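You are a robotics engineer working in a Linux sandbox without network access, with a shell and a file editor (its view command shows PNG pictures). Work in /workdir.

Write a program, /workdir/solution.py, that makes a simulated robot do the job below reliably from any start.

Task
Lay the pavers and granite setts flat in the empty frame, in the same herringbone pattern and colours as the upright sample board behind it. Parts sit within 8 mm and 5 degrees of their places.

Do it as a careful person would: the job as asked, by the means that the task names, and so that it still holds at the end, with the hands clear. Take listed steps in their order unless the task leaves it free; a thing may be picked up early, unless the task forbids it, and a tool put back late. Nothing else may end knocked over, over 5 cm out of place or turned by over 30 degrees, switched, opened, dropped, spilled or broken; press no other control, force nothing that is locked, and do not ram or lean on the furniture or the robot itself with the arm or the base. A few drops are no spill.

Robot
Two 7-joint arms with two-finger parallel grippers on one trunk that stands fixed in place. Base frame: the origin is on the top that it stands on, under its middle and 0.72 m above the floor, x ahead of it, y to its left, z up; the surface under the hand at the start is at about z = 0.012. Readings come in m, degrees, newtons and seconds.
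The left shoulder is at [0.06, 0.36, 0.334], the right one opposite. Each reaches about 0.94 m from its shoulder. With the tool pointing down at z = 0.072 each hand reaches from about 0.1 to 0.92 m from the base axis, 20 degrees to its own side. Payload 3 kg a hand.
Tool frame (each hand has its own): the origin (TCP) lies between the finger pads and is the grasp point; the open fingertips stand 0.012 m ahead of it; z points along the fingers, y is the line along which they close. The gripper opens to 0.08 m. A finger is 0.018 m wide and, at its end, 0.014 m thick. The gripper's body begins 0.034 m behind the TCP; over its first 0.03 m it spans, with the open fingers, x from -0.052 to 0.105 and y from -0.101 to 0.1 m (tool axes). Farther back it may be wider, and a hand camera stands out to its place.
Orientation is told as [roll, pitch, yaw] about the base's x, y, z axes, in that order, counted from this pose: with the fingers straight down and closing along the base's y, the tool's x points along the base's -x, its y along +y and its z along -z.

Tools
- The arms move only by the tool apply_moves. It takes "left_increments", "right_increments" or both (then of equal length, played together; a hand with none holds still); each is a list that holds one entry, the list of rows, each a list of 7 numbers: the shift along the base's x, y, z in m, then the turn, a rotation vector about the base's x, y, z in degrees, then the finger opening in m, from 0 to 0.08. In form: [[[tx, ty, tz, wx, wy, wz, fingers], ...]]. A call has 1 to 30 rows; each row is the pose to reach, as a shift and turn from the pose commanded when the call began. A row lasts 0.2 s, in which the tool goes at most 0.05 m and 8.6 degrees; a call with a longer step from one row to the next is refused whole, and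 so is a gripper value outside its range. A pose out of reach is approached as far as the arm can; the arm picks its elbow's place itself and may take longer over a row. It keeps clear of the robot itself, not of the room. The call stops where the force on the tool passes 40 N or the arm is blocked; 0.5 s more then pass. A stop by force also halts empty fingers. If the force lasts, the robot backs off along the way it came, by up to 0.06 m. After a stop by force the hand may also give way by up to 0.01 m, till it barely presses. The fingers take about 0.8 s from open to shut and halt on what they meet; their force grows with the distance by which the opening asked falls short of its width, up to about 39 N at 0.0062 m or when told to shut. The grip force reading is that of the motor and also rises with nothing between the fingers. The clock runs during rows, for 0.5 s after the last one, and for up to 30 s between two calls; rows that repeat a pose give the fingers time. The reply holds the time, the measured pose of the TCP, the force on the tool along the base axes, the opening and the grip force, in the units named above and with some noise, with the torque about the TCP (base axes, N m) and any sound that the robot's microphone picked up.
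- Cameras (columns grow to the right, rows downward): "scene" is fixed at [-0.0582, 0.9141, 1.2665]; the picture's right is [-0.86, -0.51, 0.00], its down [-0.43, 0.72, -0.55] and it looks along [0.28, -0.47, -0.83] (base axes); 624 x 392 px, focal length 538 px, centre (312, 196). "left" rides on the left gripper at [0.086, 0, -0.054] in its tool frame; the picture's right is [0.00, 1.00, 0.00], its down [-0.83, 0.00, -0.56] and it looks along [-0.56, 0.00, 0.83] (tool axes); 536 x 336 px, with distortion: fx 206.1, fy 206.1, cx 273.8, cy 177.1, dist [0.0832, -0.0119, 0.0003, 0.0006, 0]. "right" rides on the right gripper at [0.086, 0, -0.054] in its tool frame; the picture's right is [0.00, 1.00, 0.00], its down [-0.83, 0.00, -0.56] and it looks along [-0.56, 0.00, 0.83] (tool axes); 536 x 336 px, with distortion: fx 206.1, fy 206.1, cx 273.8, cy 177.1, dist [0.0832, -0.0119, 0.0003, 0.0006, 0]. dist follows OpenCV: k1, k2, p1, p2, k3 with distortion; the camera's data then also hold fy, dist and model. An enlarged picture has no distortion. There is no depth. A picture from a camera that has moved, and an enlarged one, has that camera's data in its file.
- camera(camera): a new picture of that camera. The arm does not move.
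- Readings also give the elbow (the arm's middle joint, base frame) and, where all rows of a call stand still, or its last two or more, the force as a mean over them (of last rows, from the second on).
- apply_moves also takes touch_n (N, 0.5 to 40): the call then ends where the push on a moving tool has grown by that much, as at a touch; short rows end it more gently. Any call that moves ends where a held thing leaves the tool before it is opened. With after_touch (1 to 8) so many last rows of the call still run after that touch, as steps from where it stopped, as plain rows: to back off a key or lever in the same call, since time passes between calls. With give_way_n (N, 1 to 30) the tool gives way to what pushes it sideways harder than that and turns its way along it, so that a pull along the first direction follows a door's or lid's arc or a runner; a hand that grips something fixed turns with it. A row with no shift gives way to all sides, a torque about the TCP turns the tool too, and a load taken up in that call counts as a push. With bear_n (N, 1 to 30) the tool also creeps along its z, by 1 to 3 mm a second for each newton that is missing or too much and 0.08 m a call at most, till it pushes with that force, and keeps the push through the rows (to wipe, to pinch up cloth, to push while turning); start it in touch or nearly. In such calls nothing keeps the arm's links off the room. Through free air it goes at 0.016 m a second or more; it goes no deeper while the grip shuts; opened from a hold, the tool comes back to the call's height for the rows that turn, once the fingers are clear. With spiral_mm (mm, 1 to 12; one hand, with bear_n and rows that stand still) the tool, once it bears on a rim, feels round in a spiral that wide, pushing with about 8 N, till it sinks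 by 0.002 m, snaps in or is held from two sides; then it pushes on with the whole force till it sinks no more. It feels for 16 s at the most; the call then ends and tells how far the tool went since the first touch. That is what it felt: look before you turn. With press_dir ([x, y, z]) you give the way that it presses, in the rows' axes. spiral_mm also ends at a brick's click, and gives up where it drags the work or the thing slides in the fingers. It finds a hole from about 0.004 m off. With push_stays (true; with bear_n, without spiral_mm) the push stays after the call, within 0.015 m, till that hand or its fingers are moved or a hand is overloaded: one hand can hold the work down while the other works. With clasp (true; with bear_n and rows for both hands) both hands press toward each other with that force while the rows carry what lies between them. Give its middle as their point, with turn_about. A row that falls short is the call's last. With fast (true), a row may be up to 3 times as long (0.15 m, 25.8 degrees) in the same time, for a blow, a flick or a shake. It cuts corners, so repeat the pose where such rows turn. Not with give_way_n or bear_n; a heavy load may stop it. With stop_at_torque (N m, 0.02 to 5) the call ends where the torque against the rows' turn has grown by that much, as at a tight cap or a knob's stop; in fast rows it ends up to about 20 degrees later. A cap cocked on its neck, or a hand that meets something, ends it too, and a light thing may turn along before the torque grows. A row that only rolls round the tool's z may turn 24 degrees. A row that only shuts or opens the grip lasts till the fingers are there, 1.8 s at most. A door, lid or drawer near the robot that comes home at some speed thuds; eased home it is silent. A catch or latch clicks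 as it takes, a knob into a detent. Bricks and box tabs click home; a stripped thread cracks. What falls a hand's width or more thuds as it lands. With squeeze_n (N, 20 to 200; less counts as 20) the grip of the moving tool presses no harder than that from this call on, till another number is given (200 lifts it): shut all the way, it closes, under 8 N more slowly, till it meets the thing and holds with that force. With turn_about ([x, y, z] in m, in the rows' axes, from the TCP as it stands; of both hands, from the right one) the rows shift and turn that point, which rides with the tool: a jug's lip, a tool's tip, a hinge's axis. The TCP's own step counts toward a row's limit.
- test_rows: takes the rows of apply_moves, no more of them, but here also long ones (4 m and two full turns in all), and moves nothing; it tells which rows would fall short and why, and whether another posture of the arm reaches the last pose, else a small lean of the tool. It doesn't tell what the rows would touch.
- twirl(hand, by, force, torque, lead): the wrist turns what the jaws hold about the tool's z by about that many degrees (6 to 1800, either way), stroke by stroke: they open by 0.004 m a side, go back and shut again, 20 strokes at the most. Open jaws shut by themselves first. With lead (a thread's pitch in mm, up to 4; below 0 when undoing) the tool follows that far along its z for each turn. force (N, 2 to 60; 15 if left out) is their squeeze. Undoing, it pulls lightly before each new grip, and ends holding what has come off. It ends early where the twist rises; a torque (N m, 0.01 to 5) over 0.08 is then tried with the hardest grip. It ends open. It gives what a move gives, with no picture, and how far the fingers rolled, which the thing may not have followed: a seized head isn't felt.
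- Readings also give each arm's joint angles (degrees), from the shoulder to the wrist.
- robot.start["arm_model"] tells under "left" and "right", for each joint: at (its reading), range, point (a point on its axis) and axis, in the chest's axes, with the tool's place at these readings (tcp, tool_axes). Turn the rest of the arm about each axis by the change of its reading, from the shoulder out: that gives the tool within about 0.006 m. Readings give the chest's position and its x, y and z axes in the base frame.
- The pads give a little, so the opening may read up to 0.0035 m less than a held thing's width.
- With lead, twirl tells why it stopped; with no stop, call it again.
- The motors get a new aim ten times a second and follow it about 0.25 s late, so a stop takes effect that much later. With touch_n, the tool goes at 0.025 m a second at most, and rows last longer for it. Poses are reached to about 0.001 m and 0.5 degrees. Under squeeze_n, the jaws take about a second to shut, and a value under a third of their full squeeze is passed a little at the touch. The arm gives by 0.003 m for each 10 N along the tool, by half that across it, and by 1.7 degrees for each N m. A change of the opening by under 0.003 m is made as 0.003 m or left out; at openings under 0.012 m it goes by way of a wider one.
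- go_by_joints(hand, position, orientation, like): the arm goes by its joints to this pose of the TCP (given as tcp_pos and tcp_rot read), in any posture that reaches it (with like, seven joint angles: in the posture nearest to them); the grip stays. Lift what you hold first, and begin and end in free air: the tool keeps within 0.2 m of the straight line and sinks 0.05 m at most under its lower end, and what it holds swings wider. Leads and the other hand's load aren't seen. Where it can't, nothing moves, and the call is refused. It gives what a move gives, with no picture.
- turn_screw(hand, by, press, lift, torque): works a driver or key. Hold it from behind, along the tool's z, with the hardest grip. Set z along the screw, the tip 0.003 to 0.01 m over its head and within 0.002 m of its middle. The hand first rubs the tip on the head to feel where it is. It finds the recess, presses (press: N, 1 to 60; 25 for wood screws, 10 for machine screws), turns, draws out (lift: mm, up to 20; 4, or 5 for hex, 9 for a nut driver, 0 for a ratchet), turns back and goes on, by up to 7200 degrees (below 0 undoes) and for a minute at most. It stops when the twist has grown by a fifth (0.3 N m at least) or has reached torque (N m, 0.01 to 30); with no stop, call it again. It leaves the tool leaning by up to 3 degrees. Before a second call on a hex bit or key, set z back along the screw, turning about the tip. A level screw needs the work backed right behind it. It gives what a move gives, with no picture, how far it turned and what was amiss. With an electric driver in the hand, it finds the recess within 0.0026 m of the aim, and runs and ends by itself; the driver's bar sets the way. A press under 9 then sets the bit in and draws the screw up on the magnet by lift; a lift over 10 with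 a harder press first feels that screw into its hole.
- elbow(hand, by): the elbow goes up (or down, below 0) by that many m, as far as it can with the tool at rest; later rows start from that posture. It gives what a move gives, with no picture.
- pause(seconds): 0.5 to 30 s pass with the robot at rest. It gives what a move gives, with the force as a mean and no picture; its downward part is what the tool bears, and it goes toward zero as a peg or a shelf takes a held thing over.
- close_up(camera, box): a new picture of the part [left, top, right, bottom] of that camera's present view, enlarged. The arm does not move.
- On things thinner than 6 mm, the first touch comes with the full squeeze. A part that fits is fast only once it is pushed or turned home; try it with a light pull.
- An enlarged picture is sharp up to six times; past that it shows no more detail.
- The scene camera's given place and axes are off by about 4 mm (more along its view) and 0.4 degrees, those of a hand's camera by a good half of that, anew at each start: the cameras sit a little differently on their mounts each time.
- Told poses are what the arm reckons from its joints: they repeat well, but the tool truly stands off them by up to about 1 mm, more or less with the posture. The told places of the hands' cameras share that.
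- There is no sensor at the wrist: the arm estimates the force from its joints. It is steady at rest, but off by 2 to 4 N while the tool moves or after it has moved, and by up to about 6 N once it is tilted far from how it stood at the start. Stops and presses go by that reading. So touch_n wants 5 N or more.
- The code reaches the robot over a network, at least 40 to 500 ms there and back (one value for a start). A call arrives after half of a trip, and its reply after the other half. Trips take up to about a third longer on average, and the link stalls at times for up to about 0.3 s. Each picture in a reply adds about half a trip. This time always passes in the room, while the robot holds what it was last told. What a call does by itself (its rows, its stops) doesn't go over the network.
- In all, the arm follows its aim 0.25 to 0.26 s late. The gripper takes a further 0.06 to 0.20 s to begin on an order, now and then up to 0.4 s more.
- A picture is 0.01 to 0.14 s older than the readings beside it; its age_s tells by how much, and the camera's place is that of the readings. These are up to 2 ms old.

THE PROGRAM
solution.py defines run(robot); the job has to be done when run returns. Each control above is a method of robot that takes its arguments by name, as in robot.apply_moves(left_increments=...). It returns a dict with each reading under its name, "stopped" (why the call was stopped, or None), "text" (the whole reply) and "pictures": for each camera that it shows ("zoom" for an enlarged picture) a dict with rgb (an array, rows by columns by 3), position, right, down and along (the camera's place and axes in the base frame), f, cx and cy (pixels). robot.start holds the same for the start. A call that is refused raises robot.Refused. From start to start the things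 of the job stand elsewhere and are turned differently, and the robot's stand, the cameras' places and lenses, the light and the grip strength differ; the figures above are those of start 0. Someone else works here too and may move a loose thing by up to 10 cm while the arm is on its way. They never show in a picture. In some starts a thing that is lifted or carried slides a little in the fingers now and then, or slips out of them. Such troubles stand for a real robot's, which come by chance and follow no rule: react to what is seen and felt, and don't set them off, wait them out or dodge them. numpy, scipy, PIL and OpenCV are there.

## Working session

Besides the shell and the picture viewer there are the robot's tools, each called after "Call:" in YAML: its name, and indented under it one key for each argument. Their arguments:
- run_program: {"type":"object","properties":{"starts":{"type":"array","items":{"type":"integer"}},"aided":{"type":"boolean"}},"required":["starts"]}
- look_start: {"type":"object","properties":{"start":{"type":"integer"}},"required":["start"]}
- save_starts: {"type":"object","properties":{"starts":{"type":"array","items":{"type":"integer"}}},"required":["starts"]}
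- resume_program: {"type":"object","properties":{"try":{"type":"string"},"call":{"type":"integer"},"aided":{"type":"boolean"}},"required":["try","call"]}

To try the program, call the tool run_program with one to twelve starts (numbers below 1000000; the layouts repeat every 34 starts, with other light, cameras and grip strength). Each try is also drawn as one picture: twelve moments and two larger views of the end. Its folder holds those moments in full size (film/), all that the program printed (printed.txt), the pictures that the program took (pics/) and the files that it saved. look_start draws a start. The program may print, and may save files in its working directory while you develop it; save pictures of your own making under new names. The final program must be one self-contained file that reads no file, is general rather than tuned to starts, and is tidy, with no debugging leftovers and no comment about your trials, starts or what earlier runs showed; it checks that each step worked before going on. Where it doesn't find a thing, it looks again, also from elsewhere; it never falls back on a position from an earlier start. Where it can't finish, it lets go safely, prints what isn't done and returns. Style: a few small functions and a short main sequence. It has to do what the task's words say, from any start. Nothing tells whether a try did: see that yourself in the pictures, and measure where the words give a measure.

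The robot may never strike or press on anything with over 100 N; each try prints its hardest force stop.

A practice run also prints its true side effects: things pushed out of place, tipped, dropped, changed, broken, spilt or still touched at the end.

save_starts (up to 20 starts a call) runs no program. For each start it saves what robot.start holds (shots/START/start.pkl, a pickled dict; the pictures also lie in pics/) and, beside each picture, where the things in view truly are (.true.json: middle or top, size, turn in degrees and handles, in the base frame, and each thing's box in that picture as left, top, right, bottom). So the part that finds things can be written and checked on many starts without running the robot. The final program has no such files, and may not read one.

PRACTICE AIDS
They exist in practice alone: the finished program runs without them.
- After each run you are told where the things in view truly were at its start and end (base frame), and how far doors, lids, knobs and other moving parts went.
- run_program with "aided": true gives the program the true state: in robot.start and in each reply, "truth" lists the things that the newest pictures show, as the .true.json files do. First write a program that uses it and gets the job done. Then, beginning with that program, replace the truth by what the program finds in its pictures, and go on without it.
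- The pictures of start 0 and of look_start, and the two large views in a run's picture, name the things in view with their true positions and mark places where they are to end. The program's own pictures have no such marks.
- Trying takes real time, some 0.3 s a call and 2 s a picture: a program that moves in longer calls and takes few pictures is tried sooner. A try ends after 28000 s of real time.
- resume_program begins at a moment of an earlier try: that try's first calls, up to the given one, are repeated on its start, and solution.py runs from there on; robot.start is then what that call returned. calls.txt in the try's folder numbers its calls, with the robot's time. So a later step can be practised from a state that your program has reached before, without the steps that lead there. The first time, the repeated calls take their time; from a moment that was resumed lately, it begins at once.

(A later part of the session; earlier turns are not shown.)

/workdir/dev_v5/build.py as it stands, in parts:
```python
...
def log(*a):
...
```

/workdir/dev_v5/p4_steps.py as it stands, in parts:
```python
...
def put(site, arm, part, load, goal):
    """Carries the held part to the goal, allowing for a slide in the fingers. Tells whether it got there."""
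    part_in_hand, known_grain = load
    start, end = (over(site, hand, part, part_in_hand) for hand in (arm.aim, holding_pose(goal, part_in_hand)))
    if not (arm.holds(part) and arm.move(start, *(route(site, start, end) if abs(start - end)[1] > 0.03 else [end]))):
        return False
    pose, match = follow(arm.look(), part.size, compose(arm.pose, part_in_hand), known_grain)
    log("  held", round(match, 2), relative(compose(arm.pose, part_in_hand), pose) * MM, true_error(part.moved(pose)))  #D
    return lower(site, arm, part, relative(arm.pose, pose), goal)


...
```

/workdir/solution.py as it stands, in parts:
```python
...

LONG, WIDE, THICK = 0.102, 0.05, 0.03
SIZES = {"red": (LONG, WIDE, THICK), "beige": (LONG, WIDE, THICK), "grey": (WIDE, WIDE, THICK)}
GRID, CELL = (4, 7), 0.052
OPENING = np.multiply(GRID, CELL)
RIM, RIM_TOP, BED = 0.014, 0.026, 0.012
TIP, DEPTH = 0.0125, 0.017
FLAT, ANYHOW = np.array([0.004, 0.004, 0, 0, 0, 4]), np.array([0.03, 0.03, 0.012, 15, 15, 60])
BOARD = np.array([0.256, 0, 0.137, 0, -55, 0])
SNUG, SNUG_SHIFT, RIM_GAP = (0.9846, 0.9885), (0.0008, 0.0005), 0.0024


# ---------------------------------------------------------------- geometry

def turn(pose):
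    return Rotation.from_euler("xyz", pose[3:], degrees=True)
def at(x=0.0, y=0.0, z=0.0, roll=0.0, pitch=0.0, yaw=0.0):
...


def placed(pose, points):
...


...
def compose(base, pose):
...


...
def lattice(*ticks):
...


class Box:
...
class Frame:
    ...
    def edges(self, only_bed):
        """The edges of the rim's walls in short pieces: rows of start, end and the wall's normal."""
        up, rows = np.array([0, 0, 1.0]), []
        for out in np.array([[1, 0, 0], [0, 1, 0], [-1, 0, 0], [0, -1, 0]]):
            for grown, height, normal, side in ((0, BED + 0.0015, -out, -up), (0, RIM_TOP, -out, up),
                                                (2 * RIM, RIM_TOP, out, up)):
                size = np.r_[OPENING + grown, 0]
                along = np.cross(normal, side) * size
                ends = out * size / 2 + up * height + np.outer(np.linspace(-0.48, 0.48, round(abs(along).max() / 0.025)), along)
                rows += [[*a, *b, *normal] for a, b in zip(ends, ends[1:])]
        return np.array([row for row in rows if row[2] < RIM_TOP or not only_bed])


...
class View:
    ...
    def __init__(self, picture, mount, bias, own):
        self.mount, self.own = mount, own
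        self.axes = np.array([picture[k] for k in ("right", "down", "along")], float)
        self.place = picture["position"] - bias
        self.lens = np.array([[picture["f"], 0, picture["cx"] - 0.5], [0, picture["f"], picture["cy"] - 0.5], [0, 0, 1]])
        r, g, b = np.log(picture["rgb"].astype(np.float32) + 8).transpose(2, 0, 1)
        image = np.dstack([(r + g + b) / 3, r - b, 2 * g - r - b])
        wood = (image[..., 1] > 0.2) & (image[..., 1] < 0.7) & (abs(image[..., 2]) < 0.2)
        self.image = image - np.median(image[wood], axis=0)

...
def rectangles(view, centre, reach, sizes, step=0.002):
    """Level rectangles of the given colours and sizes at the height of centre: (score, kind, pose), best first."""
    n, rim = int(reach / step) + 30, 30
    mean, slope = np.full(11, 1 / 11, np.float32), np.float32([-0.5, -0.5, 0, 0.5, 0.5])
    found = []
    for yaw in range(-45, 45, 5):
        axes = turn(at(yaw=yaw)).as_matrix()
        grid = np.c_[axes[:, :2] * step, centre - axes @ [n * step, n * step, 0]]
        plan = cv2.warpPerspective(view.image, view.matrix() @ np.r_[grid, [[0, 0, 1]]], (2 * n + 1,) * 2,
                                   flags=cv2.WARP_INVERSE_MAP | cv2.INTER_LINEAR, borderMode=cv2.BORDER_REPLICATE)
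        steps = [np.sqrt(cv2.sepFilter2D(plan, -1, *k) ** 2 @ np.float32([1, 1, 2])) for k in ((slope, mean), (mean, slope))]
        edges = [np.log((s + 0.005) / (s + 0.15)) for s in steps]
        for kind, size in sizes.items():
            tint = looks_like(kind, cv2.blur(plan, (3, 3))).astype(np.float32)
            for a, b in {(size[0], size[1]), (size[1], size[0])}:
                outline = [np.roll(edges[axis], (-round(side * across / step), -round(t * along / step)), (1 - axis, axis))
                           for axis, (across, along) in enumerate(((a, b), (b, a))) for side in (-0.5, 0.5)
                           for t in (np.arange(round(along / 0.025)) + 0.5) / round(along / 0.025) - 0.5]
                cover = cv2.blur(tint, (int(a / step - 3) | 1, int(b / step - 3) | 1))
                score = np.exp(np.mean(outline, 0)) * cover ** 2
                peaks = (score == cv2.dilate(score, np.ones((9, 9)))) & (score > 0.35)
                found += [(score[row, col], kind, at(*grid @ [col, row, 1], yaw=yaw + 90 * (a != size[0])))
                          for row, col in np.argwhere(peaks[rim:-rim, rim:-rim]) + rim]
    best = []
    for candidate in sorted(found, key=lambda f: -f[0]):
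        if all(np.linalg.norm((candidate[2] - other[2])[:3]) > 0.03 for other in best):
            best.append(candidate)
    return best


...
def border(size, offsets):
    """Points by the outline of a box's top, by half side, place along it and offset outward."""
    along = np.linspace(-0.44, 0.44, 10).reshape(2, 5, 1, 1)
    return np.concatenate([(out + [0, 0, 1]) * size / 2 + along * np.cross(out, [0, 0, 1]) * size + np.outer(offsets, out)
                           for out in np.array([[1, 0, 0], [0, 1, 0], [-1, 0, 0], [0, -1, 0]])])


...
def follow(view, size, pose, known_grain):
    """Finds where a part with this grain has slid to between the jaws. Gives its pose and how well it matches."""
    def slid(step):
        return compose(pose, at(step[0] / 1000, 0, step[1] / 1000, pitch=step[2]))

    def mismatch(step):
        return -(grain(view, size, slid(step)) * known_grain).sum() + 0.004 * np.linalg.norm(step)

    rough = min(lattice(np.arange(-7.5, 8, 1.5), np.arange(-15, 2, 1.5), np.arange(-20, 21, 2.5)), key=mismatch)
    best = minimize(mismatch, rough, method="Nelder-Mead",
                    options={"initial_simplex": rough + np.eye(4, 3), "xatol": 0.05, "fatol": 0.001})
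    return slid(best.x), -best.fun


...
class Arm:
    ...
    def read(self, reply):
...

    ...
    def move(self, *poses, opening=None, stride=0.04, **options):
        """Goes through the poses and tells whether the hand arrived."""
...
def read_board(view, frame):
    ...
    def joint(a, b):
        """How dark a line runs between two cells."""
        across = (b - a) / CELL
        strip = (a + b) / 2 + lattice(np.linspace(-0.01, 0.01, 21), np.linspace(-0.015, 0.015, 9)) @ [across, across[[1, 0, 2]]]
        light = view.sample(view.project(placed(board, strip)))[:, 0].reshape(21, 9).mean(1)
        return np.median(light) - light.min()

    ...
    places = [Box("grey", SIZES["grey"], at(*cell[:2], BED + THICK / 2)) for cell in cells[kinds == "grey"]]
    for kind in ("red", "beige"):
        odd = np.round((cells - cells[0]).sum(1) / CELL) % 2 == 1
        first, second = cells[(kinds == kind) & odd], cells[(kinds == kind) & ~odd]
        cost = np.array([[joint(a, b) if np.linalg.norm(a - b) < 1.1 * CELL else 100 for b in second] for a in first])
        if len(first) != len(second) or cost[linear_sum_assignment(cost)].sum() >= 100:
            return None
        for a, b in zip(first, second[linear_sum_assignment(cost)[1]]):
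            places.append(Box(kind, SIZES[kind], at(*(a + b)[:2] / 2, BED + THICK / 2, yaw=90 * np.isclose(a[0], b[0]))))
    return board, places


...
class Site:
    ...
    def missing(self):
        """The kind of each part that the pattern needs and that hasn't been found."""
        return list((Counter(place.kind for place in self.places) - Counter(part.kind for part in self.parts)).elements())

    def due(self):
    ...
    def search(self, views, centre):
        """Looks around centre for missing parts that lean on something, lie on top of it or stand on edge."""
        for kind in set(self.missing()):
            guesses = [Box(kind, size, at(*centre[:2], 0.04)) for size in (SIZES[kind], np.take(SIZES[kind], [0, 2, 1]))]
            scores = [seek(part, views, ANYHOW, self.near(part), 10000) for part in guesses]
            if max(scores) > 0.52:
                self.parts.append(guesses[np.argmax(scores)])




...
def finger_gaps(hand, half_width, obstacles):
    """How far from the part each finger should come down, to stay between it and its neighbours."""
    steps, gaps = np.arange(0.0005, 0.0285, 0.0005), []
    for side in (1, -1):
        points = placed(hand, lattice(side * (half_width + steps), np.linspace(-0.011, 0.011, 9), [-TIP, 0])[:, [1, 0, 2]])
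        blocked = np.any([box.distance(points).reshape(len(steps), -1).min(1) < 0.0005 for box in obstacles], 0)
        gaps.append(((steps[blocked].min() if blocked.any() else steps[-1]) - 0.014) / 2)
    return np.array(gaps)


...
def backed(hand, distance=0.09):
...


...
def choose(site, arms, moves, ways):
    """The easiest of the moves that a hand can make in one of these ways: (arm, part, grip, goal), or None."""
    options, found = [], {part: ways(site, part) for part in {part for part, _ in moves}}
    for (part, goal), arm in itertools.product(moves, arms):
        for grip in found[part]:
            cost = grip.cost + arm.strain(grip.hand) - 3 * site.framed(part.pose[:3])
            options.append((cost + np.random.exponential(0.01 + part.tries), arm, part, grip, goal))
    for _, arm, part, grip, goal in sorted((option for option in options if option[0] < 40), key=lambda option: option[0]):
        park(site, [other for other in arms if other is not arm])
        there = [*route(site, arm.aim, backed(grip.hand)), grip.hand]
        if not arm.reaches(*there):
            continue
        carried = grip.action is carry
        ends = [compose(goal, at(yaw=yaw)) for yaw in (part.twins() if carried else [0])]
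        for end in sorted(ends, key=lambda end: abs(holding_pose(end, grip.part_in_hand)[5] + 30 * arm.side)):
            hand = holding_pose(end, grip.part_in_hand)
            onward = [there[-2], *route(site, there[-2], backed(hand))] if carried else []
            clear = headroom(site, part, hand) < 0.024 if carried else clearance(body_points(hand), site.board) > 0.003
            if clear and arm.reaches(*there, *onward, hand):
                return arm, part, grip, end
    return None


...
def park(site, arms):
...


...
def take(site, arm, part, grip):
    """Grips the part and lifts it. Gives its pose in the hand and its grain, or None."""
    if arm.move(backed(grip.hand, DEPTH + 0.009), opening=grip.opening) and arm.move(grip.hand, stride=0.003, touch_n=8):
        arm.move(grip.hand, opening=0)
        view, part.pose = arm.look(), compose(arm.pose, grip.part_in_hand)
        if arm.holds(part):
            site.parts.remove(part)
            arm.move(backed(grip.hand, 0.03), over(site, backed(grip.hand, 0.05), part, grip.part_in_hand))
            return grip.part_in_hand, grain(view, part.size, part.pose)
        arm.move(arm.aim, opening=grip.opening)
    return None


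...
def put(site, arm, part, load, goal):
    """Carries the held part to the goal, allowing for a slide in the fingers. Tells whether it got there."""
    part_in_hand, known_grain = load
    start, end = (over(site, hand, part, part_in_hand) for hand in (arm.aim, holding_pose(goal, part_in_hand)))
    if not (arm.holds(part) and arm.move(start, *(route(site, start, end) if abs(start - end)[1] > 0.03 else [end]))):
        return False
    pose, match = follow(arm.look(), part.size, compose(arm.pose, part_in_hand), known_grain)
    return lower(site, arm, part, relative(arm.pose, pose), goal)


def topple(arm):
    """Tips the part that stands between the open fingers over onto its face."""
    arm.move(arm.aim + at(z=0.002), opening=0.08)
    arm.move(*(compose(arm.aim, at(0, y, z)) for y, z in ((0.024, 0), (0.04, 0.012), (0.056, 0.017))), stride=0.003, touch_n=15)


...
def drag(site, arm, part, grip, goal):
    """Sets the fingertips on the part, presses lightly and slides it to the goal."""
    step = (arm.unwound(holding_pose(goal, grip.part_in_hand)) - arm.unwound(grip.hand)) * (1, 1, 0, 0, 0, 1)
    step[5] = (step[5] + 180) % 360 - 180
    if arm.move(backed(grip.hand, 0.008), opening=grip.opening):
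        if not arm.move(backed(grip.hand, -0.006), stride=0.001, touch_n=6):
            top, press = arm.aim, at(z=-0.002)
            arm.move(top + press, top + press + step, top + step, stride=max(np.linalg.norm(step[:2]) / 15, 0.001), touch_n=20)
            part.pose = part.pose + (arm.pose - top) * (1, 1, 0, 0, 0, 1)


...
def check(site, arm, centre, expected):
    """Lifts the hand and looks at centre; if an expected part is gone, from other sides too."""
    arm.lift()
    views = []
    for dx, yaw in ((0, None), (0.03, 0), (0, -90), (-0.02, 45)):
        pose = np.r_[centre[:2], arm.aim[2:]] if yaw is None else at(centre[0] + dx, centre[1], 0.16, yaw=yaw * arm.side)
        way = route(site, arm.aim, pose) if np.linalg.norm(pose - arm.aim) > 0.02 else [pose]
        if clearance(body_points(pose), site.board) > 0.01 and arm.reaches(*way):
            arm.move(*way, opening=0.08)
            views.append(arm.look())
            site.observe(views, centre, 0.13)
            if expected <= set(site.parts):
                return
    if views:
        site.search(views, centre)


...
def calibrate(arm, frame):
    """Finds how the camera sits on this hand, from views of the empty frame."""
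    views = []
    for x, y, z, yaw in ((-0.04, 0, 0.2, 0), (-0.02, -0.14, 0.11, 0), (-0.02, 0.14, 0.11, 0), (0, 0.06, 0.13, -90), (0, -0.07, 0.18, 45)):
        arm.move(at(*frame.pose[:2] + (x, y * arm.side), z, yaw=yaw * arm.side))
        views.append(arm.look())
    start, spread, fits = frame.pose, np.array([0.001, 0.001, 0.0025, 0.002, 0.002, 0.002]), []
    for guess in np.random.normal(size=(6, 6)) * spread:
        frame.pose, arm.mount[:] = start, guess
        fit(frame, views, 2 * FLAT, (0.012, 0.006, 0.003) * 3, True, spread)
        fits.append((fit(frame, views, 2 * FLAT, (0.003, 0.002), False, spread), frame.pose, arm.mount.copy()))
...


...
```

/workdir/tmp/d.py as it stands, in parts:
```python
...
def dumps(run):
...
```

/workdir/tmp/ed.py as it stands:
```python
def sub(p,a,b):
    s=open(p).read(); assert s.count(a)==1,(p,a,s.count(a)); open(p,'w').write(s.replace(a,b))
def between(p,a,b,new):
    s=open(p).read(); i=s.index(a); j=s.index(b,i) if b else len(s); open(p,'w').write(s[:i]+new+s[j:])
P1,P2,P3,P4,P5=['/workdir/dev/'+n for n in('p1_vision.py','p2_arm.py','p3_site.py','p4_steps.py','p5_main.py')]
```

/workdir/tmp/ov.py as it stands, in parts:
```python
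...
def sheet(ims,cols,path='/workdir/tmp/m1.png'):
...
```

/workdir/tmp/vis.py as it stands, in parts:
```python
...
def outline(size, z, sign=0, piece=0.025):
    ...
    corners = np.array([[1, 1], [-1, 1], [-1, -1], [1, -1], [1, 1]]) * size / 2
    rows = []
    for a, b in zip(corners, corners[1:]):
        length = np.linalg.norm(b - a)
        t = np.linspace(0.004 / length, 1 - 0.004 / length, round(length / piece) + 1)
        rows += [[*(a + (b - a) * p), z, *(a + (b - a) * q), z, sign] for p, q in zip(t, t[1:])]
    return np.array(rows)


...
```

```bash
cd /workdir/tmp && python3 - <<'E'
from ed import *
sub(P1,'''                ends = out * size / 2 + up * height + np.outer(np.linspace(-0.48, 0.48, round(abs(along).max() / 0.025)), along)
''','''                ticks = np.linspace(-0.48, 0.48, round(abs(along).max() / 0.025))
                ends = out * size / 2 + up * height + np.outer(ticks, along)
''')
sub(P1,'''        self.lens = np.array([[picture["f"], 0, picture["cx"] - 0.5], [0, picture["f"], picture["cy"] - 0.5], [0, 0, 1]])
''','''        f, cx, cy = (picture[k] for k in ("f", "cx", "cy"))
        self.lens = np.array([[f, 0, cx - 0.5], [0, f, cy - 0.5], [0, 0, 1]])
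''')
sub(P1,'''        steps = [np.sqrt(cv2.sepFilter2D(plan, -1, *k) ** 2 @ np.float32([1, 1, 2])) for k in ((slope, mean), (mean, slope))]
''','''        steps = [np.sqrt(cv2.sepFilter2D(plan, -1, *kernels) ** 2 @ np.float32([1, 1, 2]))
                 for kernels in ((slope, mean), (mean, slope))]
''')
sub(P1,'''                outline = [np.roll(edges[axis], (-round(side * across / step), -round(t * along / step)), (1 - axis, axis))
''','''                outline = [np.roll(edges[axis], (-round(side * across / step), -round(t * along / step)),
                                   (1 - axis, axis))
''')
sub(P1,'''    return np.concatenate([(out + [0, 0, 1]) * size / 2 + along * np.cross(out, [0, 0, 1]) * size + np.outer(offsets, out)
                           for out in np.array([[1, 0, 0], [0, 1, 0], [-1, 0, 0], [0, -1, 0]])])
''','''    return np.concatenate([(out + UP) * size / 2 + along * np.cross(out, UP) * size + np.outer(offsets, out)
                           for out in SIDES])
''')
sub(P1,'''        up, rows = np.array([0, 0, 1.0]), []
        for out in np.array([[1, 0, 0], [0, 1, 0], [-1, 0, 0], [0, -1, 0]]):
            for grown, height, normal, side in ((0, BED + 0.0015, -out, -up), (0, RIM_TOP, -out, up),
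                                                (2 * RIM, RIM_TOP, out, up)):
''','''        rows = []
        for out in SIDES:
            for grown, height, normal, side in ((0, BED + 0.0015, -out, -UP), (0, RIM_TOP, -out, UP),
                                                (2 * RIM, RIM_TOP, out, UP)):
''')
sub(P1,"ends = out * size / 2 + up * height","ends = out * size / 2 + UP * height")
between(P1,'LONG, WIDE, THICK =','''

# ---------------------------------------------------------------- geometry''','''LONG, WIDE, THICK = 0.102, 0.05, 0.03
SIZES = {"red": (LONG, WIDE, THICK), "beige": (LONG, WIDE, THICK), "grey": (WIDE, WIDE, THICK)}
GRID, CELL = (4, 7), 0.052
OPENING = np.multiply(GRID, CELL)
RIM, RIM_TOP, BED = 0.014, 0.026, 0.012
BOARD = np.array([0.256, 0, 0.137, 0, -55, 0])  # about where the sample's face stands, seen from the frame
SNUG, SNUG_SHIFT, RIM_GAP = (0.9846, 0.9885), (0.0008, 0.0005), 0.0024  # how closely the parts are set
TIP, DEPTH = 0.0125, 0.017  # how far the fingertips reach past the TCP, and down a gripped part's sides
FLAT = np.array([0.004, 0.004, 0, 0, 0, 4])  # how widely the pose of a lying part is sought
ANYHOW = np.array([0.03, 0.03, 0.012, 15, 15, 60])  # and that of one which has fallen
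UP, SIDES = np.array([0, 0, 1.0]), np.array([[1, 0, 0], [0, 1, 0], [-1, 0, 0], [0, -1, 0]])
''')
sub(P1,'''jaws. Gives its pose and how well it matches."""''','''jaws. Gives its pose."""''')
sub(P1,"return slid(best.x), -best.fun","return slid(best.x)")
sub(P4,"pose, match = follow(","pose = follow(")
sub(P4,'log("  held", round(match, 2), ','log("  held", 0, ')
sub(P3,'''        strip = (a + b) / 2 + lattice(np.linspace(-0.01, 0.01, 21), np.linspace(-0.015, 0.015, 9)) @ [across, across[[1, 0, 2]]]
''','''        ticks = lattice(np.linspace(-0.01, 0.01, 21), np.linspace(-0.015, 0.015, 9))
        strip = (a + b) / 2 + ticks @ [across, across[[1, 0, 2]]]
''')
sub(P3,'''            places.append(Box(kind, SIZES[kind], at(*(a + b)[:2] / 2, BED + THICK / 2, yaw=90 * np.isclose(a[0], b[0]))))
''','''            pose = at(*(a + b)[:2] / 2, BED + THICK / 2, yaw=90 * np.isclose(a[0], b[0]))
            places.append(Box(kind, SIZES[kind], pose))
''')
sub(P3,'''        return list((Counter(place.kind for place in self.places) - Counter(part.kind for part in self.parts)).elements())
''','''        needed, found = (Counter(box.kind for box in boxes) for boxes in (self.places, self.parts))
        return list((needed - found).elements())
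''')
sub(P3,'''            guesses = [Box(kind, size, at(*centre[:2], 0.04)) for size in (SIZES[kind], np.take(SIZES[kind], [0, 2, 1]))]
''','''            guesses = [Box(kind, np.take(SIZES[kind], axes), at(*centre[:2], 0.04)) for axes in ([0, 1, 2], [0, 2, 1])]
''')
sub(P4,'''        points = placed(hand, lattice(side * (half_width + steps), np.linspace(-0.011, 0.011, 9), [-TIP, 0])[:, [1, 0, 2]])
''','''        sweep = lattice(side * (half_width + steps), np.linspace(-0.011, 0.011, 9), [-TIP, 0])
        points = placed(hand, sweep[:, [1, 0, 2]])
''')
sub(P4,'''    for _, arm, part, grip, goal in sorted((option for option in options if option[0] < 40), key=lambda option: option[0]):
        park(''','''    for cost, arm, part, grip, goal in sorted(options, key=lambda option: option[0]):
        if cost > 40:
            break
        park(''')
sub(P4,'''    if arm.move(backed(grip.hand, DEPTH + 0.009), opening=grip.opening) and arm.move(grip.hand, stride=0.003, touch_n=8):
''','''    above = backed(grip.hand, DEPTH + 0.009)
    if arm.move(above, opening=grip.opening) and arm.move(grip.hand, stride=0.003, touch_n=8):
''')
sub(P4,'''    arm.move(*(compose(arm.aim, at(0, y, z)) for y, z in ((0.024, 0), (0.04, 0.012), (0.056, 0.017))), stride=0.003, touch_n=15)
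''','''    arc = [compose(arm.aim, at(0, y, z)) for y, z in ((0.024, 0), (0.04, 0.012), (0.056, 0.017))]
    arm.move(*arc, stride=0.003, touch_n=15)
''')
sub(P4,'''            top, press = arm.aim, at(z=-0.002)
            arm.move(top + press, top + press + step, top + step, stride=max(np.linalg.norm(step[:2]) / 15, 0.001), touch_n=20)
''','''            top, press, stride = arm.aim, at(z=-0.002), max(np.linalg.norm(step[:2]) / 15, 0.001)
            arm.move(top + press, top + press + step, top + step, stride=stride, touch_n=20)
''')
sub(P4,'''        pose = np.r_[centre[:2], arm.aim[2:]] if yaw is None else at(centre[0] + dx, centre[1], 0.16, yaw=yaw * arm.side)
''','''        pose = np.r_[centre[:2] + (dx, 0), arm.aim[2:] if yaw is None else (0.16, 0, 0, yaw * arm.side)]
''')
import re
for P in (P4,P5):
    s=open(P).read()
    a='''    for x, y, z, yaw in ((-0.04, 0, 0.2, 0), (-0.02, -0.14, 0.11, 0), (-0.02, 0.14, 0.11, 0), (0, 0.06, 0.13, -90), (0, -0.07, 0.18, 45)):
'''
    if a in s: sub(P,a,'''    for x, y, z, yaw in ((-0.04, 0, 0.2, 0), (-0.02, -0.14, 0.11, 0), (-0.02, 0.14, 0.11, 0),
                         (0, 0.06, 0.13, -90), (0, -0.07, 0.18, 45)):
''')
E
cd .. && python3 dev/build.py final && awk 'length>120{print FNR": "$0}' solution.py; sed -n '545,935p' solution.py
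```

```text
933 lines
def finger_gaps(hand, half_width, obstacles):
    """How far from the part each finger should come down, to stay between it and its neighbours."""
    steps, gaps = np.arange(0.0005, 0.0285, 0.0005), []
    for side in (1, -1):
        sweep = lattice(side * (half_width + steps), np.linspace(-0.011, 0.011, 9), [-TIP, 0])
        points = placed(hand, sweep[:, [1, 0, 2]])
        blocked = np.any([box.distance(points).reshape(len(steps), -1).min(1) < 0.0005 for box in obstacles], 0)
        gaps.append(((steps[blocked].min() if blocked.any() else steps[-1]) - 0.014) / 2)
    return np.array(gaps)


def hand_poses(site, part, yaws, shifts, depths):
    """Poses of the hand over the part that keep its body clear: (cost, pose, the part's pose in the hand)."""
    obstacles = site.near(part)
    for yaw, shift, depth, tilt in lattice(yaws, shifts, depths, (0, -15, 15, 30, 38)):
        on_part = at(shift * part.size[0], 0, part.size[2] / 2 + TIP - depth, pitch=tilt)
        hand = compose(compose(part.pose, at(yaw=yaw)), on_part)
        room = clearance(body_points(hand), obstacles + [part])
        if room > 0.003:
            cost = (shift / 0.25) ** 2 + (depths[0] - depth) / 0.002 + abs(hand[3:5]).sum() / 10 + (room < 0.008)
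            yield cost, hand, relative(compose(at(yaw=yaw), on_part), at())


def grips(site, part):
    """The ways to take a part between the fingers."""
    obstacles, found = site.near(part), []
    for cost, hand, part_in_hand in hand_poses(site, part, part.twins(), (0, -0.12, 0.12, -0.24, 0.24), (DEPTH, 0.012)):
        gaps = finger_gaps(hand, part.size[1] / 2, obstacles)
        if gaps.min() >= 0.0015:
            cost += (max(0.005 - gaps.min(), 0) / 0.002) ** 2
            centred = compose(hand, at(y=(gaps[0] - gaps[1]) / 2))
            found.append(Grip(carry, cost, centred, part.size[1] + gaps.sum(), part_in_hand))
    return found


def presses(site, part):
    """The ways to set the fingertips on top of a part, to drag it."""
    return [Grip(drag, cost, hand, 0.014, part_in_hand)
            for cost, hand, part_in_hand in hand_poses(site, part, range(0, 360, 45), [0], [0])]


def pushes(site, part):
    """The ways to ease a part home: from a free side where it sticks out of its place, or else from on top."""
    goals, found = [goal for other, goal in nudges(site) if other is part], presses(site, part)
    for goal, yaw, side in itertools.product(goals, range(0, 360, 90), (-1, 1)):
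        across, along = np.roll(part.size[:2], yaw // 90)
        beside = compose(at(yaw=yaw), at(side * (across / 2 + 0.009), 0, THICK / 2 + TIP - 0.01))
        hand, opening = compose(compose(part.pose, beside), at(side * 0.004)), along - 0.036
        tips = np.concatenate([tip.points((5, 5, 2)) for tip in fingers(hand, opening)[::2]])
        sticks_out = (side * local(compose(goal, beside), tips)[:, 0]).max() - 0.013
        if sticks_out > 0.002 and clearance(np.r_[tips, body_points(hand)], site.near(part)) > 0.0015:
            found.append(Grip(shove, -4 - 500 * sticks_out, hand, opening, relative(beside, at())))
    return found


def holding_pose(part_pose, part_in_hand):
    return compose(part_pose, relative(part_in_hand, at()))


def backed(hand, distance=0.09):
    return compose(hand, at(z=distance))


def route(site, start, goal):
    """Waypoints to the goal along the lane between the robot and the board."""
    lane = site.frame.pose[0] + np.array([-0.05, 0.05])
    return [np.r_[np.clip(pose[0], *lane), pose[1:]] for pose in (start, goal)] + [goal]


def over(site, hand, part, part_in_hand):
    """The hand's pose raised so that the held part clears all that lies about."""
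    top = max([BED + THICK] + [other.points()[:, 2].max() for other in site.parts])
    return hand + at(z=top + 0.024 + part.size[2] / 2 - compose(hand, part_in_hand)[2])


def headroom(site, part, hand):
    """How far above this pose the hand has to stay, so as not to touch the part's new neighbours."""
    tips = [tip.points((7, 7, 2)) for play in (0, 0.01) for tip in fingers(hand, part.size[1] + play)[::2]]
    points = np.concatenate([*tips, body_points(hand)])
    near = [box for box in site.obstacles(part) if box.distance(points).min() < 0.03]
    return next((z for z in np.arange(0.001, 0.03, 0.0005) if clearance(points + [0, 0, z], near) > 0.0025), 0.03)


def layings(site):
    """The moves (part, goal) that fill a place which is due and clear."""
    loose, goals = site.loose(), [place.moved(site.goal(place)) for place in site.due()]
    return [(part, goal.pose) for goal in goals for part in loose if part.kind == goal.kind and part.flat()
            and clearance(goal.points((9, 5, 3)), [other for other in loose if other is not part]) > 0.003]


def nudges(site):
    """The moves of parts that lie on the bed nearly in their place."""
    offsets = [(part, goal, offset(part, goal)) for part, goal in layings(site)]
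    return [(part, np.r_[goal[:5], part.pose[5] - off[5]]) for part, goal, off in offsets
            if site.framed(part.pose[:3]) and np.linalg.norm(off[:2]) < 0.025 and abs(off[5]) < 25]


def clearings(site):
    """The moves that take a part which is askew or in the way to a free spot on the table."""
    def room(part, spot):
        needed = Box(part.kind, (part.size[0], 0.14 if part.on_edge() else WIDE, part.size[2]), spot)
        free = clearance(needed.points((9, 9, 2)), site.obstacles(part))
        return min(free, 0.03) - 0.02 * np.linalg.norm((spot - part.pose)[:2])

    wanted = [part for part in site.loose() if part.kind in [place.kind for place in site.due()]]
    grid, moves = lattice(np.arange(-0.15, 0.1, 0.04), np.arange(-0.44, 0.45, 0.04), (0, 90)), []
    for part in site.loose():
        others = [other for other in wanted if other is not part]
        if not part.flat() or site.framed(part.pose[:3]) or clearance(part.points(), others) < 0.022:
            spots = [compose(site.frame.pose, at(x, y, part.size[2] / 2, yaw=yaw)) for x, y, yaw in grid]
            spots = sorted((spot for spot in spots if not site.framed(spot[:3])), key=lambda spot: -room(part, spot))
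            moves += [(part, spot) for spot in spots[:4] if room(part, spot) > 0]
    return moves


def shifts(site):
    """The moves that drag a part which can't be gripped to where the hand has more room."""
    bases = [Box("base", (0.4, 0.4, 1), at(0.06, y)) for y in (-0.36, 0.36)]
    back = Box("back", (0.2, 3, 1), compose(site.frame.pose, at(BOARD[0] + 0.1)))

    def room(part, step):
        points, near = part.points((15, 8, 3)), site.near(part)[1:]
        way = [clearance(points + step[:3] * t, near) for t in np.linspace(0, 1, 9)]
        far = clearance((part.pose + step)[None, :3], [*bases, back, *site.board]) - 0.08
        if min(way) < min(way[0] - 0.0005, 0.003):
            return -1
        return min(way[-1], 0.03) + min(far, 0) - 0.05 * np.linalg.norm(step)

    steps = [at(*step) for step in lattice(*[np.arange(-0.06, 0.061, 0.02)] * 2)]
    kinds = [place.kind for place in site.due()]
    best = [(part, max(steps, key=lambda step: room(part, step))) for part in site.loose()
            if part.kind in kinds or site.framed(part.pose[:3]) or not part.flat()]
    return [(part, part.pose + step) for part, step in best if np.linalg.norm(step) > 0.01]


def choose(site, arms, moves, ways):
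    """The easiest of the moves that a hand can make in one of these ways: (arm, part, grip, goal), or None."""
    options, found = [], {part: ways(site, part) for part in {part for part, _ in moves}}
    for (part, goal), arm in itertools.product(moves, arms):
        for grip in found[part]:
            cost = grip.cost + arm.strain(grip.hand) - 3 * site.framed(part.pose[:3])
            options.append((cost + np.random.exponential(0.01 + part.tries), arm, part, grip, goal))
    for cost, arm, part, grip, goal in sorted(options, key=lambda option: option[0]):
        if cost > 40:
            break
        park(site, [other for other in arms if other is not arm])
        there = [*route(site, arm.aim, backed(grip.hand)), grip.hand]
        if not arm.reaches(*there):
            continue
        carried = grip.action is carry
        ends = [compose(goal, at(yaw=yaw)) for yaw in (part.twins() if carried else [0])]
        for end in sorted(ends, key=lambda end: abs(holding_pose(end, grip.part_in_hand)[5] + 30 * arm.side)):
            hand = holding_pose(end, grip.part_in_hand)
            onward = [there[-2], *route(site, there[-2], backed(hand))] if carried else []
            clear = headroom(site, part, hand) < 0.024 if carried else clearance(body_points(hand), site.board) > 0.003
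            if clear and arm.reaches(*there, *onward, hand):
                return arm, part, grip, end
    return None


# ---------------------------------------------------------------- steps

def park(site, arms):
    for arm in arms:
        if np.linalg.norm((arm.aim - arm.home)[:3]) > 0.01:
            arm.move(*route(site, arm.aim, arm.home), opening=0.08)
            arm.rest()


def approach(site, arm, part, grip, ways):
    """Goes over the part and looks at it again. Gives the grip as it fits now, or None."""
    part.tries += 1
    arrived = arm.move(*route(site, arm.aim, backed(grip.hand)), opening=0.07)
    site.observe([arm.look()], part.pose[:3], 0.11)
    same = [other for other in (ways(site, part) if arrived and part in site.parts else [])
            if other.action is grip.action and abs(relative(grip.part_in_hand, other.part_in_hand)[3:]).max() < 1]
    return min(same, key=lambda other: other.cost + 50 * np.linalg.norm((other.hand - grip.hand)[:3]), default=None)


def take(site, arm, part, grip):
    """Grips the part and lifts it. Gives its pose in the hand and its grain, or None."""
    above = backed(grip.hand, DEPTH + 0.009)
    if arm.move(above, opening=grip.opening) and arm.move(grip.hand, stride=0.003, touch_n=8):
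        arm.move(grip.hand, opening=0)
        view, part.pose = arm.look(), compose(arm.pose, grip.part_in_hand)
        if arm.holds(part):
            site.parts.remove(part)
            arm.move(backed(grip.hand, 0.03), over(site, backed(grip.hand, 0.05), part, grip.part_in_hand))
            return grip.part_in_hand, grain(view, part.size, part.pose)
        arm.move(arm.aim, opening=grip.opening)
    return None


def roomiest(box, obstacles, limit=0.008):
    """The small level shift that takes the box well clear of its neighbours."""
    points = box.points((15, 8, 2))
    near = [other for other in obstacles if other.distance(points).min() < 2 * limit]
    steps = lattice(*[np.linspace(-limit, limit, 17)] * 2, [0])
    return at(*min(steps, key=lambda s: s @ s * 200 + sum(np.exp(-o.distance(points + s).min() / 0.001) for o in near)))


def lower(site, arm, part, part_in_hand, goal):
    """Lowers the part beside its neighbours, pushes them home and goes as deep as the fingers allow."""
    hand = holding_pose(goal, part_in_hand)
    aside, rise = roomiest(part.moved(goal), site.parts), headroom(site, part, hand)
    level = hand + at(z=max(RIM_TOP + 0.003 - BED, rise))
    if arm.move(over(site, hand, part, part_in_hand) + aside, hand + aside + at(z=THICK + 0.008), touch_n=12):
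        arm.move(level + aside, level - np.clip(aside, -0.001, 0.001), stride=0.0035, touch_n=12)
    if arm.holds(part) and arm.pose[2] < level[2] + 0.002:
        arm.move(level, hand + at(z=rise), stride=0.0035, touch_n=12)
    return np.linalg.norm((arm.pose - hand)[:2]) < 0.003 and (arm.pose - hand)[2] < max(rise + 0.002, 0.008)


def put(site, arm, part, load, goal):
    """Carries the held part to the goal, allowing for a slide in the fingers. Tells whether it got there."""
    part_in_hand, known_grain = load
    start, end = (over(site, hand, part, part_in_hand) for hand in (arm.aim, holding_pose(goal, part_in_hand)))
    if not (arm.holds(part) and arm.move(start, *(route(site, start, end) if abs(start - end)[1] > 0.03 else [end]))):
        return False
    pose = follow(arm.look(), part.size, compose(arm.pose, part_in_hand), known_grain)
    return lower(site, arm, part, relative(arm.pose, pose), goal)


def topple(arm):
    """Tips the part that stands between the open fingers over onto its face."""
    arm.move(arm.aim + at(z=0.002), opening=0.08)
    arc = [compose(arm.aim, at(0, y, z)) for y, z in ((0.024, 0), (0.04, 0.012), (0.056, 0.017))]
    arm.move(*arc, stride=0.003, touch_n=15)


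def carry(site, arm, part, grip, goal):
    """Takes the part to the goal, or back to where it was if it won't go down there."""
    origin, load = part.pose, take(site, arm, part, grip)
    for pose in (goal, goal, origin) if load else ():
        if put(site, arm, part, load, pose) and arm.holds(part) and arm.release():
            part.pose = pose
            site.parts.append(part)
            if part.on_edge() and pose is goal:
                topple(arm)
            return
    arm.set_down()


def drag(site, arm, part, grip, goal):
    """Sets the fingertips on the part, presses lightly and slides it to the goal."""
    step = (arm.unwound(holding_pose(goal, grip.part_in_hand)) - arm.unwound(grip.hand)) * (1, 1, 0, 0, 0, 1)
    step[5] = (step[5] + 180) % 360 - 180
    if arm.move(backed(grip.hand, 0.008), opening=grip.opening):
        if not arm.move(backed(grip.hand, -0.006), stride=0.001, touch_n=6):
            top, press, stride = arm.aim, at(z=-0.002), max(np.linalg.norm(step[:2]) / 15, 0.001)
            arm.move(top + press, top + press + step, top + step, stride=stride, touch_n=20)
            part.pose = part.pose + (arm.pose - top) * (1, 1, 0, 0, 0, 1)


def shove(site, arm, part, grip, goal):
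    """Comes down beside the part and pushes it square to the goal with both fingertips."""
    if arm.move(backed(grip.hand, 0.016), opening=grip.opening) and arm.move(grip.hand, stride=0.002, touch_n=8):
        if arm.move(holding_pose(goal, grip.part_in_hand), stride=0.001, touch_n=12):
            part.pose = goal
        arm.move(grip.hand)


def check(site, arm, centre, expected):
    """Lifts the hand and looks at centre; if an expected part is gone, from other sides too."""
    arm.lift()
    views = []
    for dx, yaw in ((0, None), (0.03, 0), (0, -90), (-0.02, 45)):
        pose = np.r_[centre[:2] + (dx, 0), arm.aim[2:] if yaw is None else (0.16, 0, 0, yaw * arm.side)]
        way = route(site, arm.aim, pose) if np.linalg.norm(pose - arm.aim) > 0.02 else [pose]
        if clearance(body_points(pose), site.board) > 0.01 and arm.reaches(*way):
            arm.move(*way, opening=0.08)
            views.append(arm.look())
            site.observe(views, centre, 0.13)
            if expected <= set(site.parts):
                return
    if views:
        site.search(views, centre)


def survey(site, arms, lean):
    """Looks into the frame and, unless that is full, over the table around it."""
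    x, y = site.frame.pose[:2]
    for arm in arms:
        park(site, [other for other in arms if other is not arm])
        for dx, dy, pitch in ((0.03, 0, 10), (-0.02, 0.08, 35), (-0.02, 0.36, 25), (0.1, 0.36, 10)):
            pose = at(x + dx, y + dy * arm.side, 0.27, pitch=pitch, yaw=-lean * arm.side)
            arm.move(*route(site, arm.aim, pose), opening=0.08)
            view = arm.look()
            site.observe([view], view.eye() - view.axes[2] * view.eye()[2] / view.axes[2, 2], 0.24)
            if not site.empty():
                return


def find_frame(arm):
    for y, yaw in ((0, 0), (0.15, 0), (-0.15, 0), (0, 45)):
        arm.move(at(0.42, y, 0.33, pitch=15, yaw=-yaw * arm.side))
        view = arm.look()
        for _, _, pose in rectangles(view, np.array([0.42, y, BED]), 0.25, {"bed": OPENING})[:3]:
            frame = Frame(at(*pose[:2], yaw=(pose[5] + 90) % 180 - 90))
            agree = fit(frame, [view], (0.01, 0.01, 0.01, 0, 0, 5), (0.012, 0.006, 0.003), True)
            if agree > 0.6:
                return Frame(frame.pose * (1, 1, 0, 0, 0, 1))
    return None


def calibrate(arm, frame):
    """Finds how the camera sits on this hand, from views of the empty frame."""
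    views = []
    for x, y, z, yaw in ((-0.04, 0, 0.2, 0), (-0.02, -0.14, 0.11, 0), (-0.02, 0.14, 0.11, 0),
                         (0, 0.06, 0.13, -90), (0, -0.07, 0.18, 45)):
        arm.move(at(*frame.pose[:2] + (x, y * arm.side), z, yaw=yaw * arm.side))
        views.append(arm.look())
    start, spread, fits = frame.pose, np.array([0.001, 0.001, 0.0025, 0.002, 0.002, 0.002]), []
    for guess in np.random.normal(size=(6, 6)) * spread:
        frame.pose, arm.mount[:] = start, guess
        fit(frame, views, 2 * FLAT, (0.012, 0.006, 0.003) * 3, True, spread)
        fits.append((fit(frame, views, 2 * FLAT, (0.003, 0.002), False, spread), frame.pose, arm.mount.copy()))
    agree, frame.pose, arm.mount[:] = max(fits, key=lambda found: found[0])
    return agree > 0.85


def set_up(arms):
    """Finds the frame, calibrates both cameras and reads the sample. Gives the site, or None."""
    for arm in arms:
        arm.move(np.r_[arm.aim[0] - 0.03, arm.aim[1], 0.37, 0, 0, 0])
    for arm in arms:
        arm.rest()
    frame, sample = find_frame(arms[0]), None
    for arm in arms if frame else []:
        seen = frame if arm is arms[0] else Frame(frame.pose)
        if not any(calibrate(arm, seen) for _ in range(3)):
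            return None
        arm.bias = (seen.pose - frame.pose)[:3]
        arm.aim = arm.aim - at(*arm.bias)
        for y in (0, 0.08, -0.08):
            if not sample:
                arm.move(at(*frame.pose[:2] + (0.05, y), 0.32, pitch=-32))
                sample = read_board(arm.look(), frame)
        arm.move(np.r_[arm.aim[:2], arm.home[2:]], arm.home)
        arm.rest()
    return Site(frame, *sample) if sample else None


def work(site, arms):
    """Makes the most useful move that is possible now. Tells whether there was one."""
    for moves, ways in ((nudges, pushes), (layings, grips), (clearings, grips), (shifts, presses)):
        choice = choose(site, arms, moves(site), ways)
        if choice:
            arm, part, grip, goal = choice
            expected, origin = set(site.parts), part.pose
            grip = approach(site, arm, part, grip, ways)
            if grip:
                grip.action(site, arm, part, grip, goal)
            check(site, arm, arm.aim, expected)
            for spot in (origin, goal) if grip else ():
                if site.framed(spot[:3]) and np.linalg.norm((spot - arm.aim)[:2]) > 0.1:
                    check(site, arm, spot, set(site.parts))
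            return True
    return False


def pave(site, arms):
    """Works and inspects in turn till every place is filled, or nothing helps any more."""
    survey(site, arms, 0)
    for lean in (0, 30, -20, 60):
        left = [len(site.empty())]
        while left[-1] and len(left) - np.argmin(left) < 10 and work(site, arms):
            left.append(len(site.empty()))
        survey(site, arms, lean)
        if not site.empty():
            return


def run(robot):
    arms = [Arm(robot, "right"), Arm(robot, "left")]
    site = set_up(arms)
    if not site:
        print("Nothing is laid: the frame or the sample board could not be made out.")
        return
    try:
        pave(site, arms)
    except robot.Refused as reason:
        print("Stopped:", reason)
        for arm in arms:
            arm.set_down()
            arm.lift()
    park(site, arms)
    empty = [place.kind for place in site.empty()]
    print("Not laid: " + ", ".join(empty) if empty else "All parts are laid.")
```

```bash
cd /workdir && rm -rf dev_v6 && cp -r dev dev_v6 && python3 dev/build.py
```

```text
980 lines
```

View /workdir/runs/021_start41/film.png

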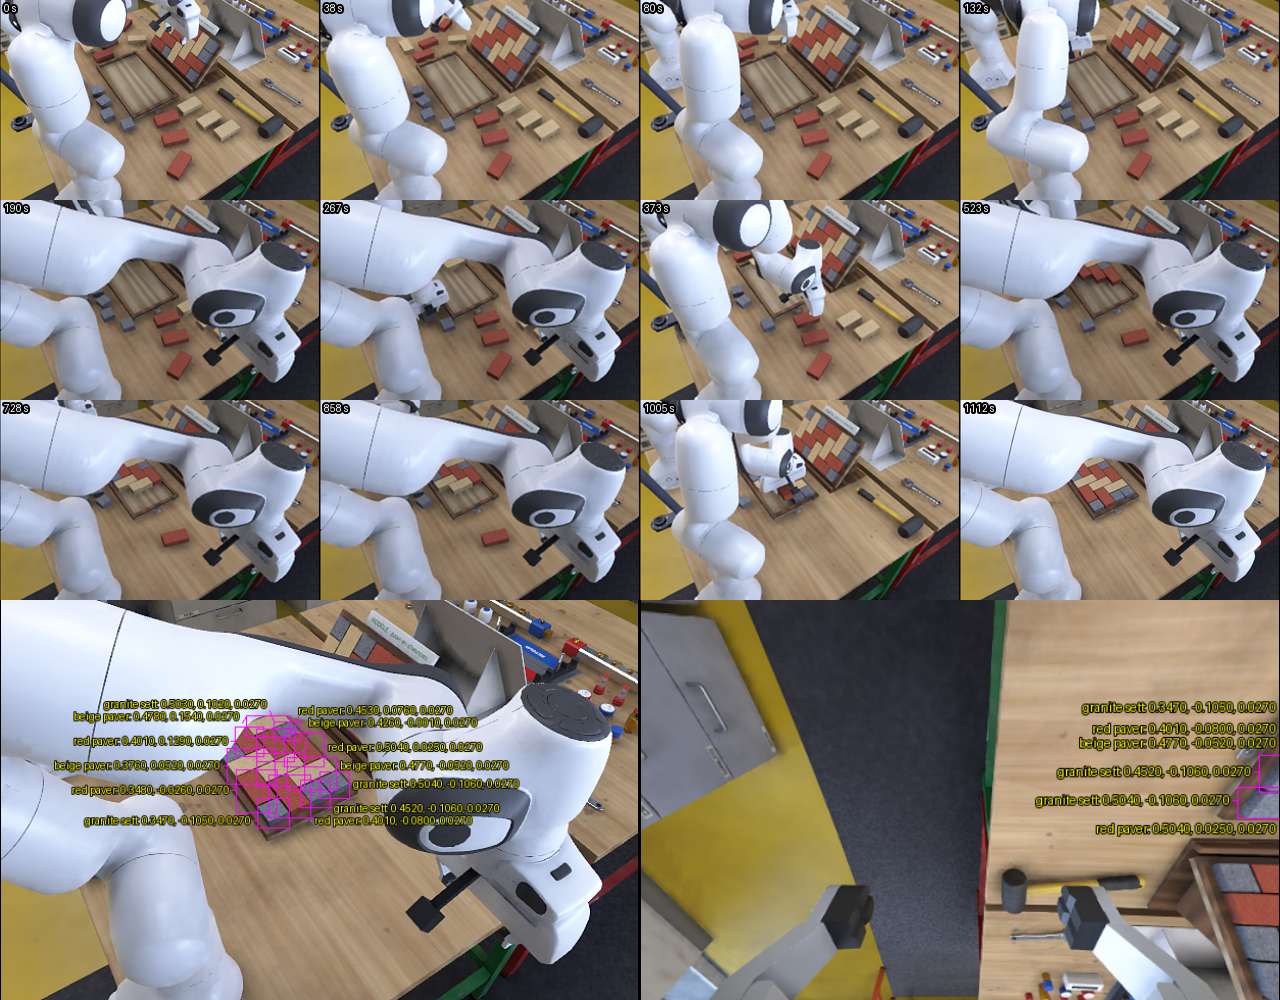

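```bash
cd /workdir && grep -E "^(CHOOSE|PUT|SLIP)" runs/021_start41/log.txt | cut -c1-150 | awk '/^CHOOSE/{c=$0} /^PUT/{n=$NF; if (n==last) print c "\n   " $0; last=n}'; cd tmp; python3 - <<'E'
from ov import *
D=dumps('021_start41')
a=next(d for d in D if d['by']=='set_up'); b=[d for d in D if d['by']=='survey'][-1]
sheet([cv2.resize(cv2.rotate(cv2.imread(d['path']+'.png'),cv2.ROTATE_180),None,fx=1.2,fy=1.2) for d in (a,b)],2)
E
```

```text
CHOOSE grips right red [0.3455 -0.4237 0.015 0 0 24.07] grip [0 0 -0.0105 0 0 0] 0.064 0.0 to [0.3491 0.1775 0.027 0 0 89.81]
   PUT red [-600.8 1.336 -12 0 0 -65.76] True left 10
CHOOSE grips left grey [0.2716 -0.1608 0.015 0 0 -8.936] grip [0 0 -0.0105 0 0 90] 0.064 0.0 to [0.3488 0.1008 0.027 0 0 89.81]
   PUT grey [-262.4 76.2 -11.9 -0.2 0.1 -8.907] False left 9
CHOOSE grips left grey [0.2709 -0.1647 0.015 0 0 -8.128] grip [0 0 -0.0105 0 0 90] 0.064 0.0 to [0.3488 0.1008 0.027 0 0 89.81]
   PUT grey [-5.549 -0.639 0 0 0 -0.5221] True left 9
CHOOSE grips left beige [0.3286 0.4284 0.015 0 0 89.01] grip [0.0122 0 -0.0105 0 0 -180] 0.064 0.23 to [0.3742 0.0493 0.027 0 0 179.8]
   PUT beige [46.36 -379 -12 0 0 89.26] True left 8
CHOOSE grips left beige [0.3292 0.4285 0.015 0 0 89.07] grip [0.0122 0 -0.0105 0 0 -180] 0.064 0.23 to [0.4749 -0.0539 0.027 0 0 179.8]
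   PUT beige [147.1 -481.7 -12 0 0 89.26] True left 6
CHOOSE grips left beige [0.3294 0.4284 0.015 0 0 89.07] grip [0.0245 0 -0.0105 0 0 -180] 0.064 0.92 to [0.4749 -0.0539 0.027 0 0 179.8]
   PUT beige [147 -482 -12 0 0 89.24] True left 6
CHOOSE grips left beige [0.3295 0.4286 0.015 0 0 89.05] grip [0.0122 0 -0.0105 0 0 -180] 0.064 0.23 to [0.4749 -0.0539 0.027 0 0 179.8]
   PUT beige [147.2 -481.9 -12 0 0 89.43] True left 6
CHOOSE grips left beige [0.3293 0.4285 0.015 0 0 89.24] grip [0.0122 0 -0.0105 0 0 -180] 0.064 0.23 to [0.4749 -0.0539 0.027 0 0 179.8]
   PUT beige [147 -482.2 -12 0 0 89.16] True left 6
CHOOSE grips left beige [0.3295 0.4289 0.015 0 0 88.97] grip [-0.0027 0 -0.0101 0 -15 -180] 0.064 1.5 to [0.4749 -0.0539 0.027 0 0 179.8]
   PUT beige [147.1 -481.3 -12.2 -0.0965 0.1 89.42] False left 6
CHOOSE grips left beige [0.3294 0.4318 0.015 0 0 91.66] grip [0 0 -0.0105 0 0 -180] 0.064 0.0 to [0.4749 -0.0539 0.027 0 0 179.8]
   PUT beige [146.7 -486 -12 0 0 -88.09] True left 6
CHOOSE grips left beige [0.3298 0.4326 0.015 0 0 91.72] grip [-0.0122 0 -0.0105 0 0 -180] 0.064 0.23 to [0.4749 -0.0539 0.027 0 0 179.8]
   PUT beige [5.329 2.993 0 0 0 -2.256] True left 6
```

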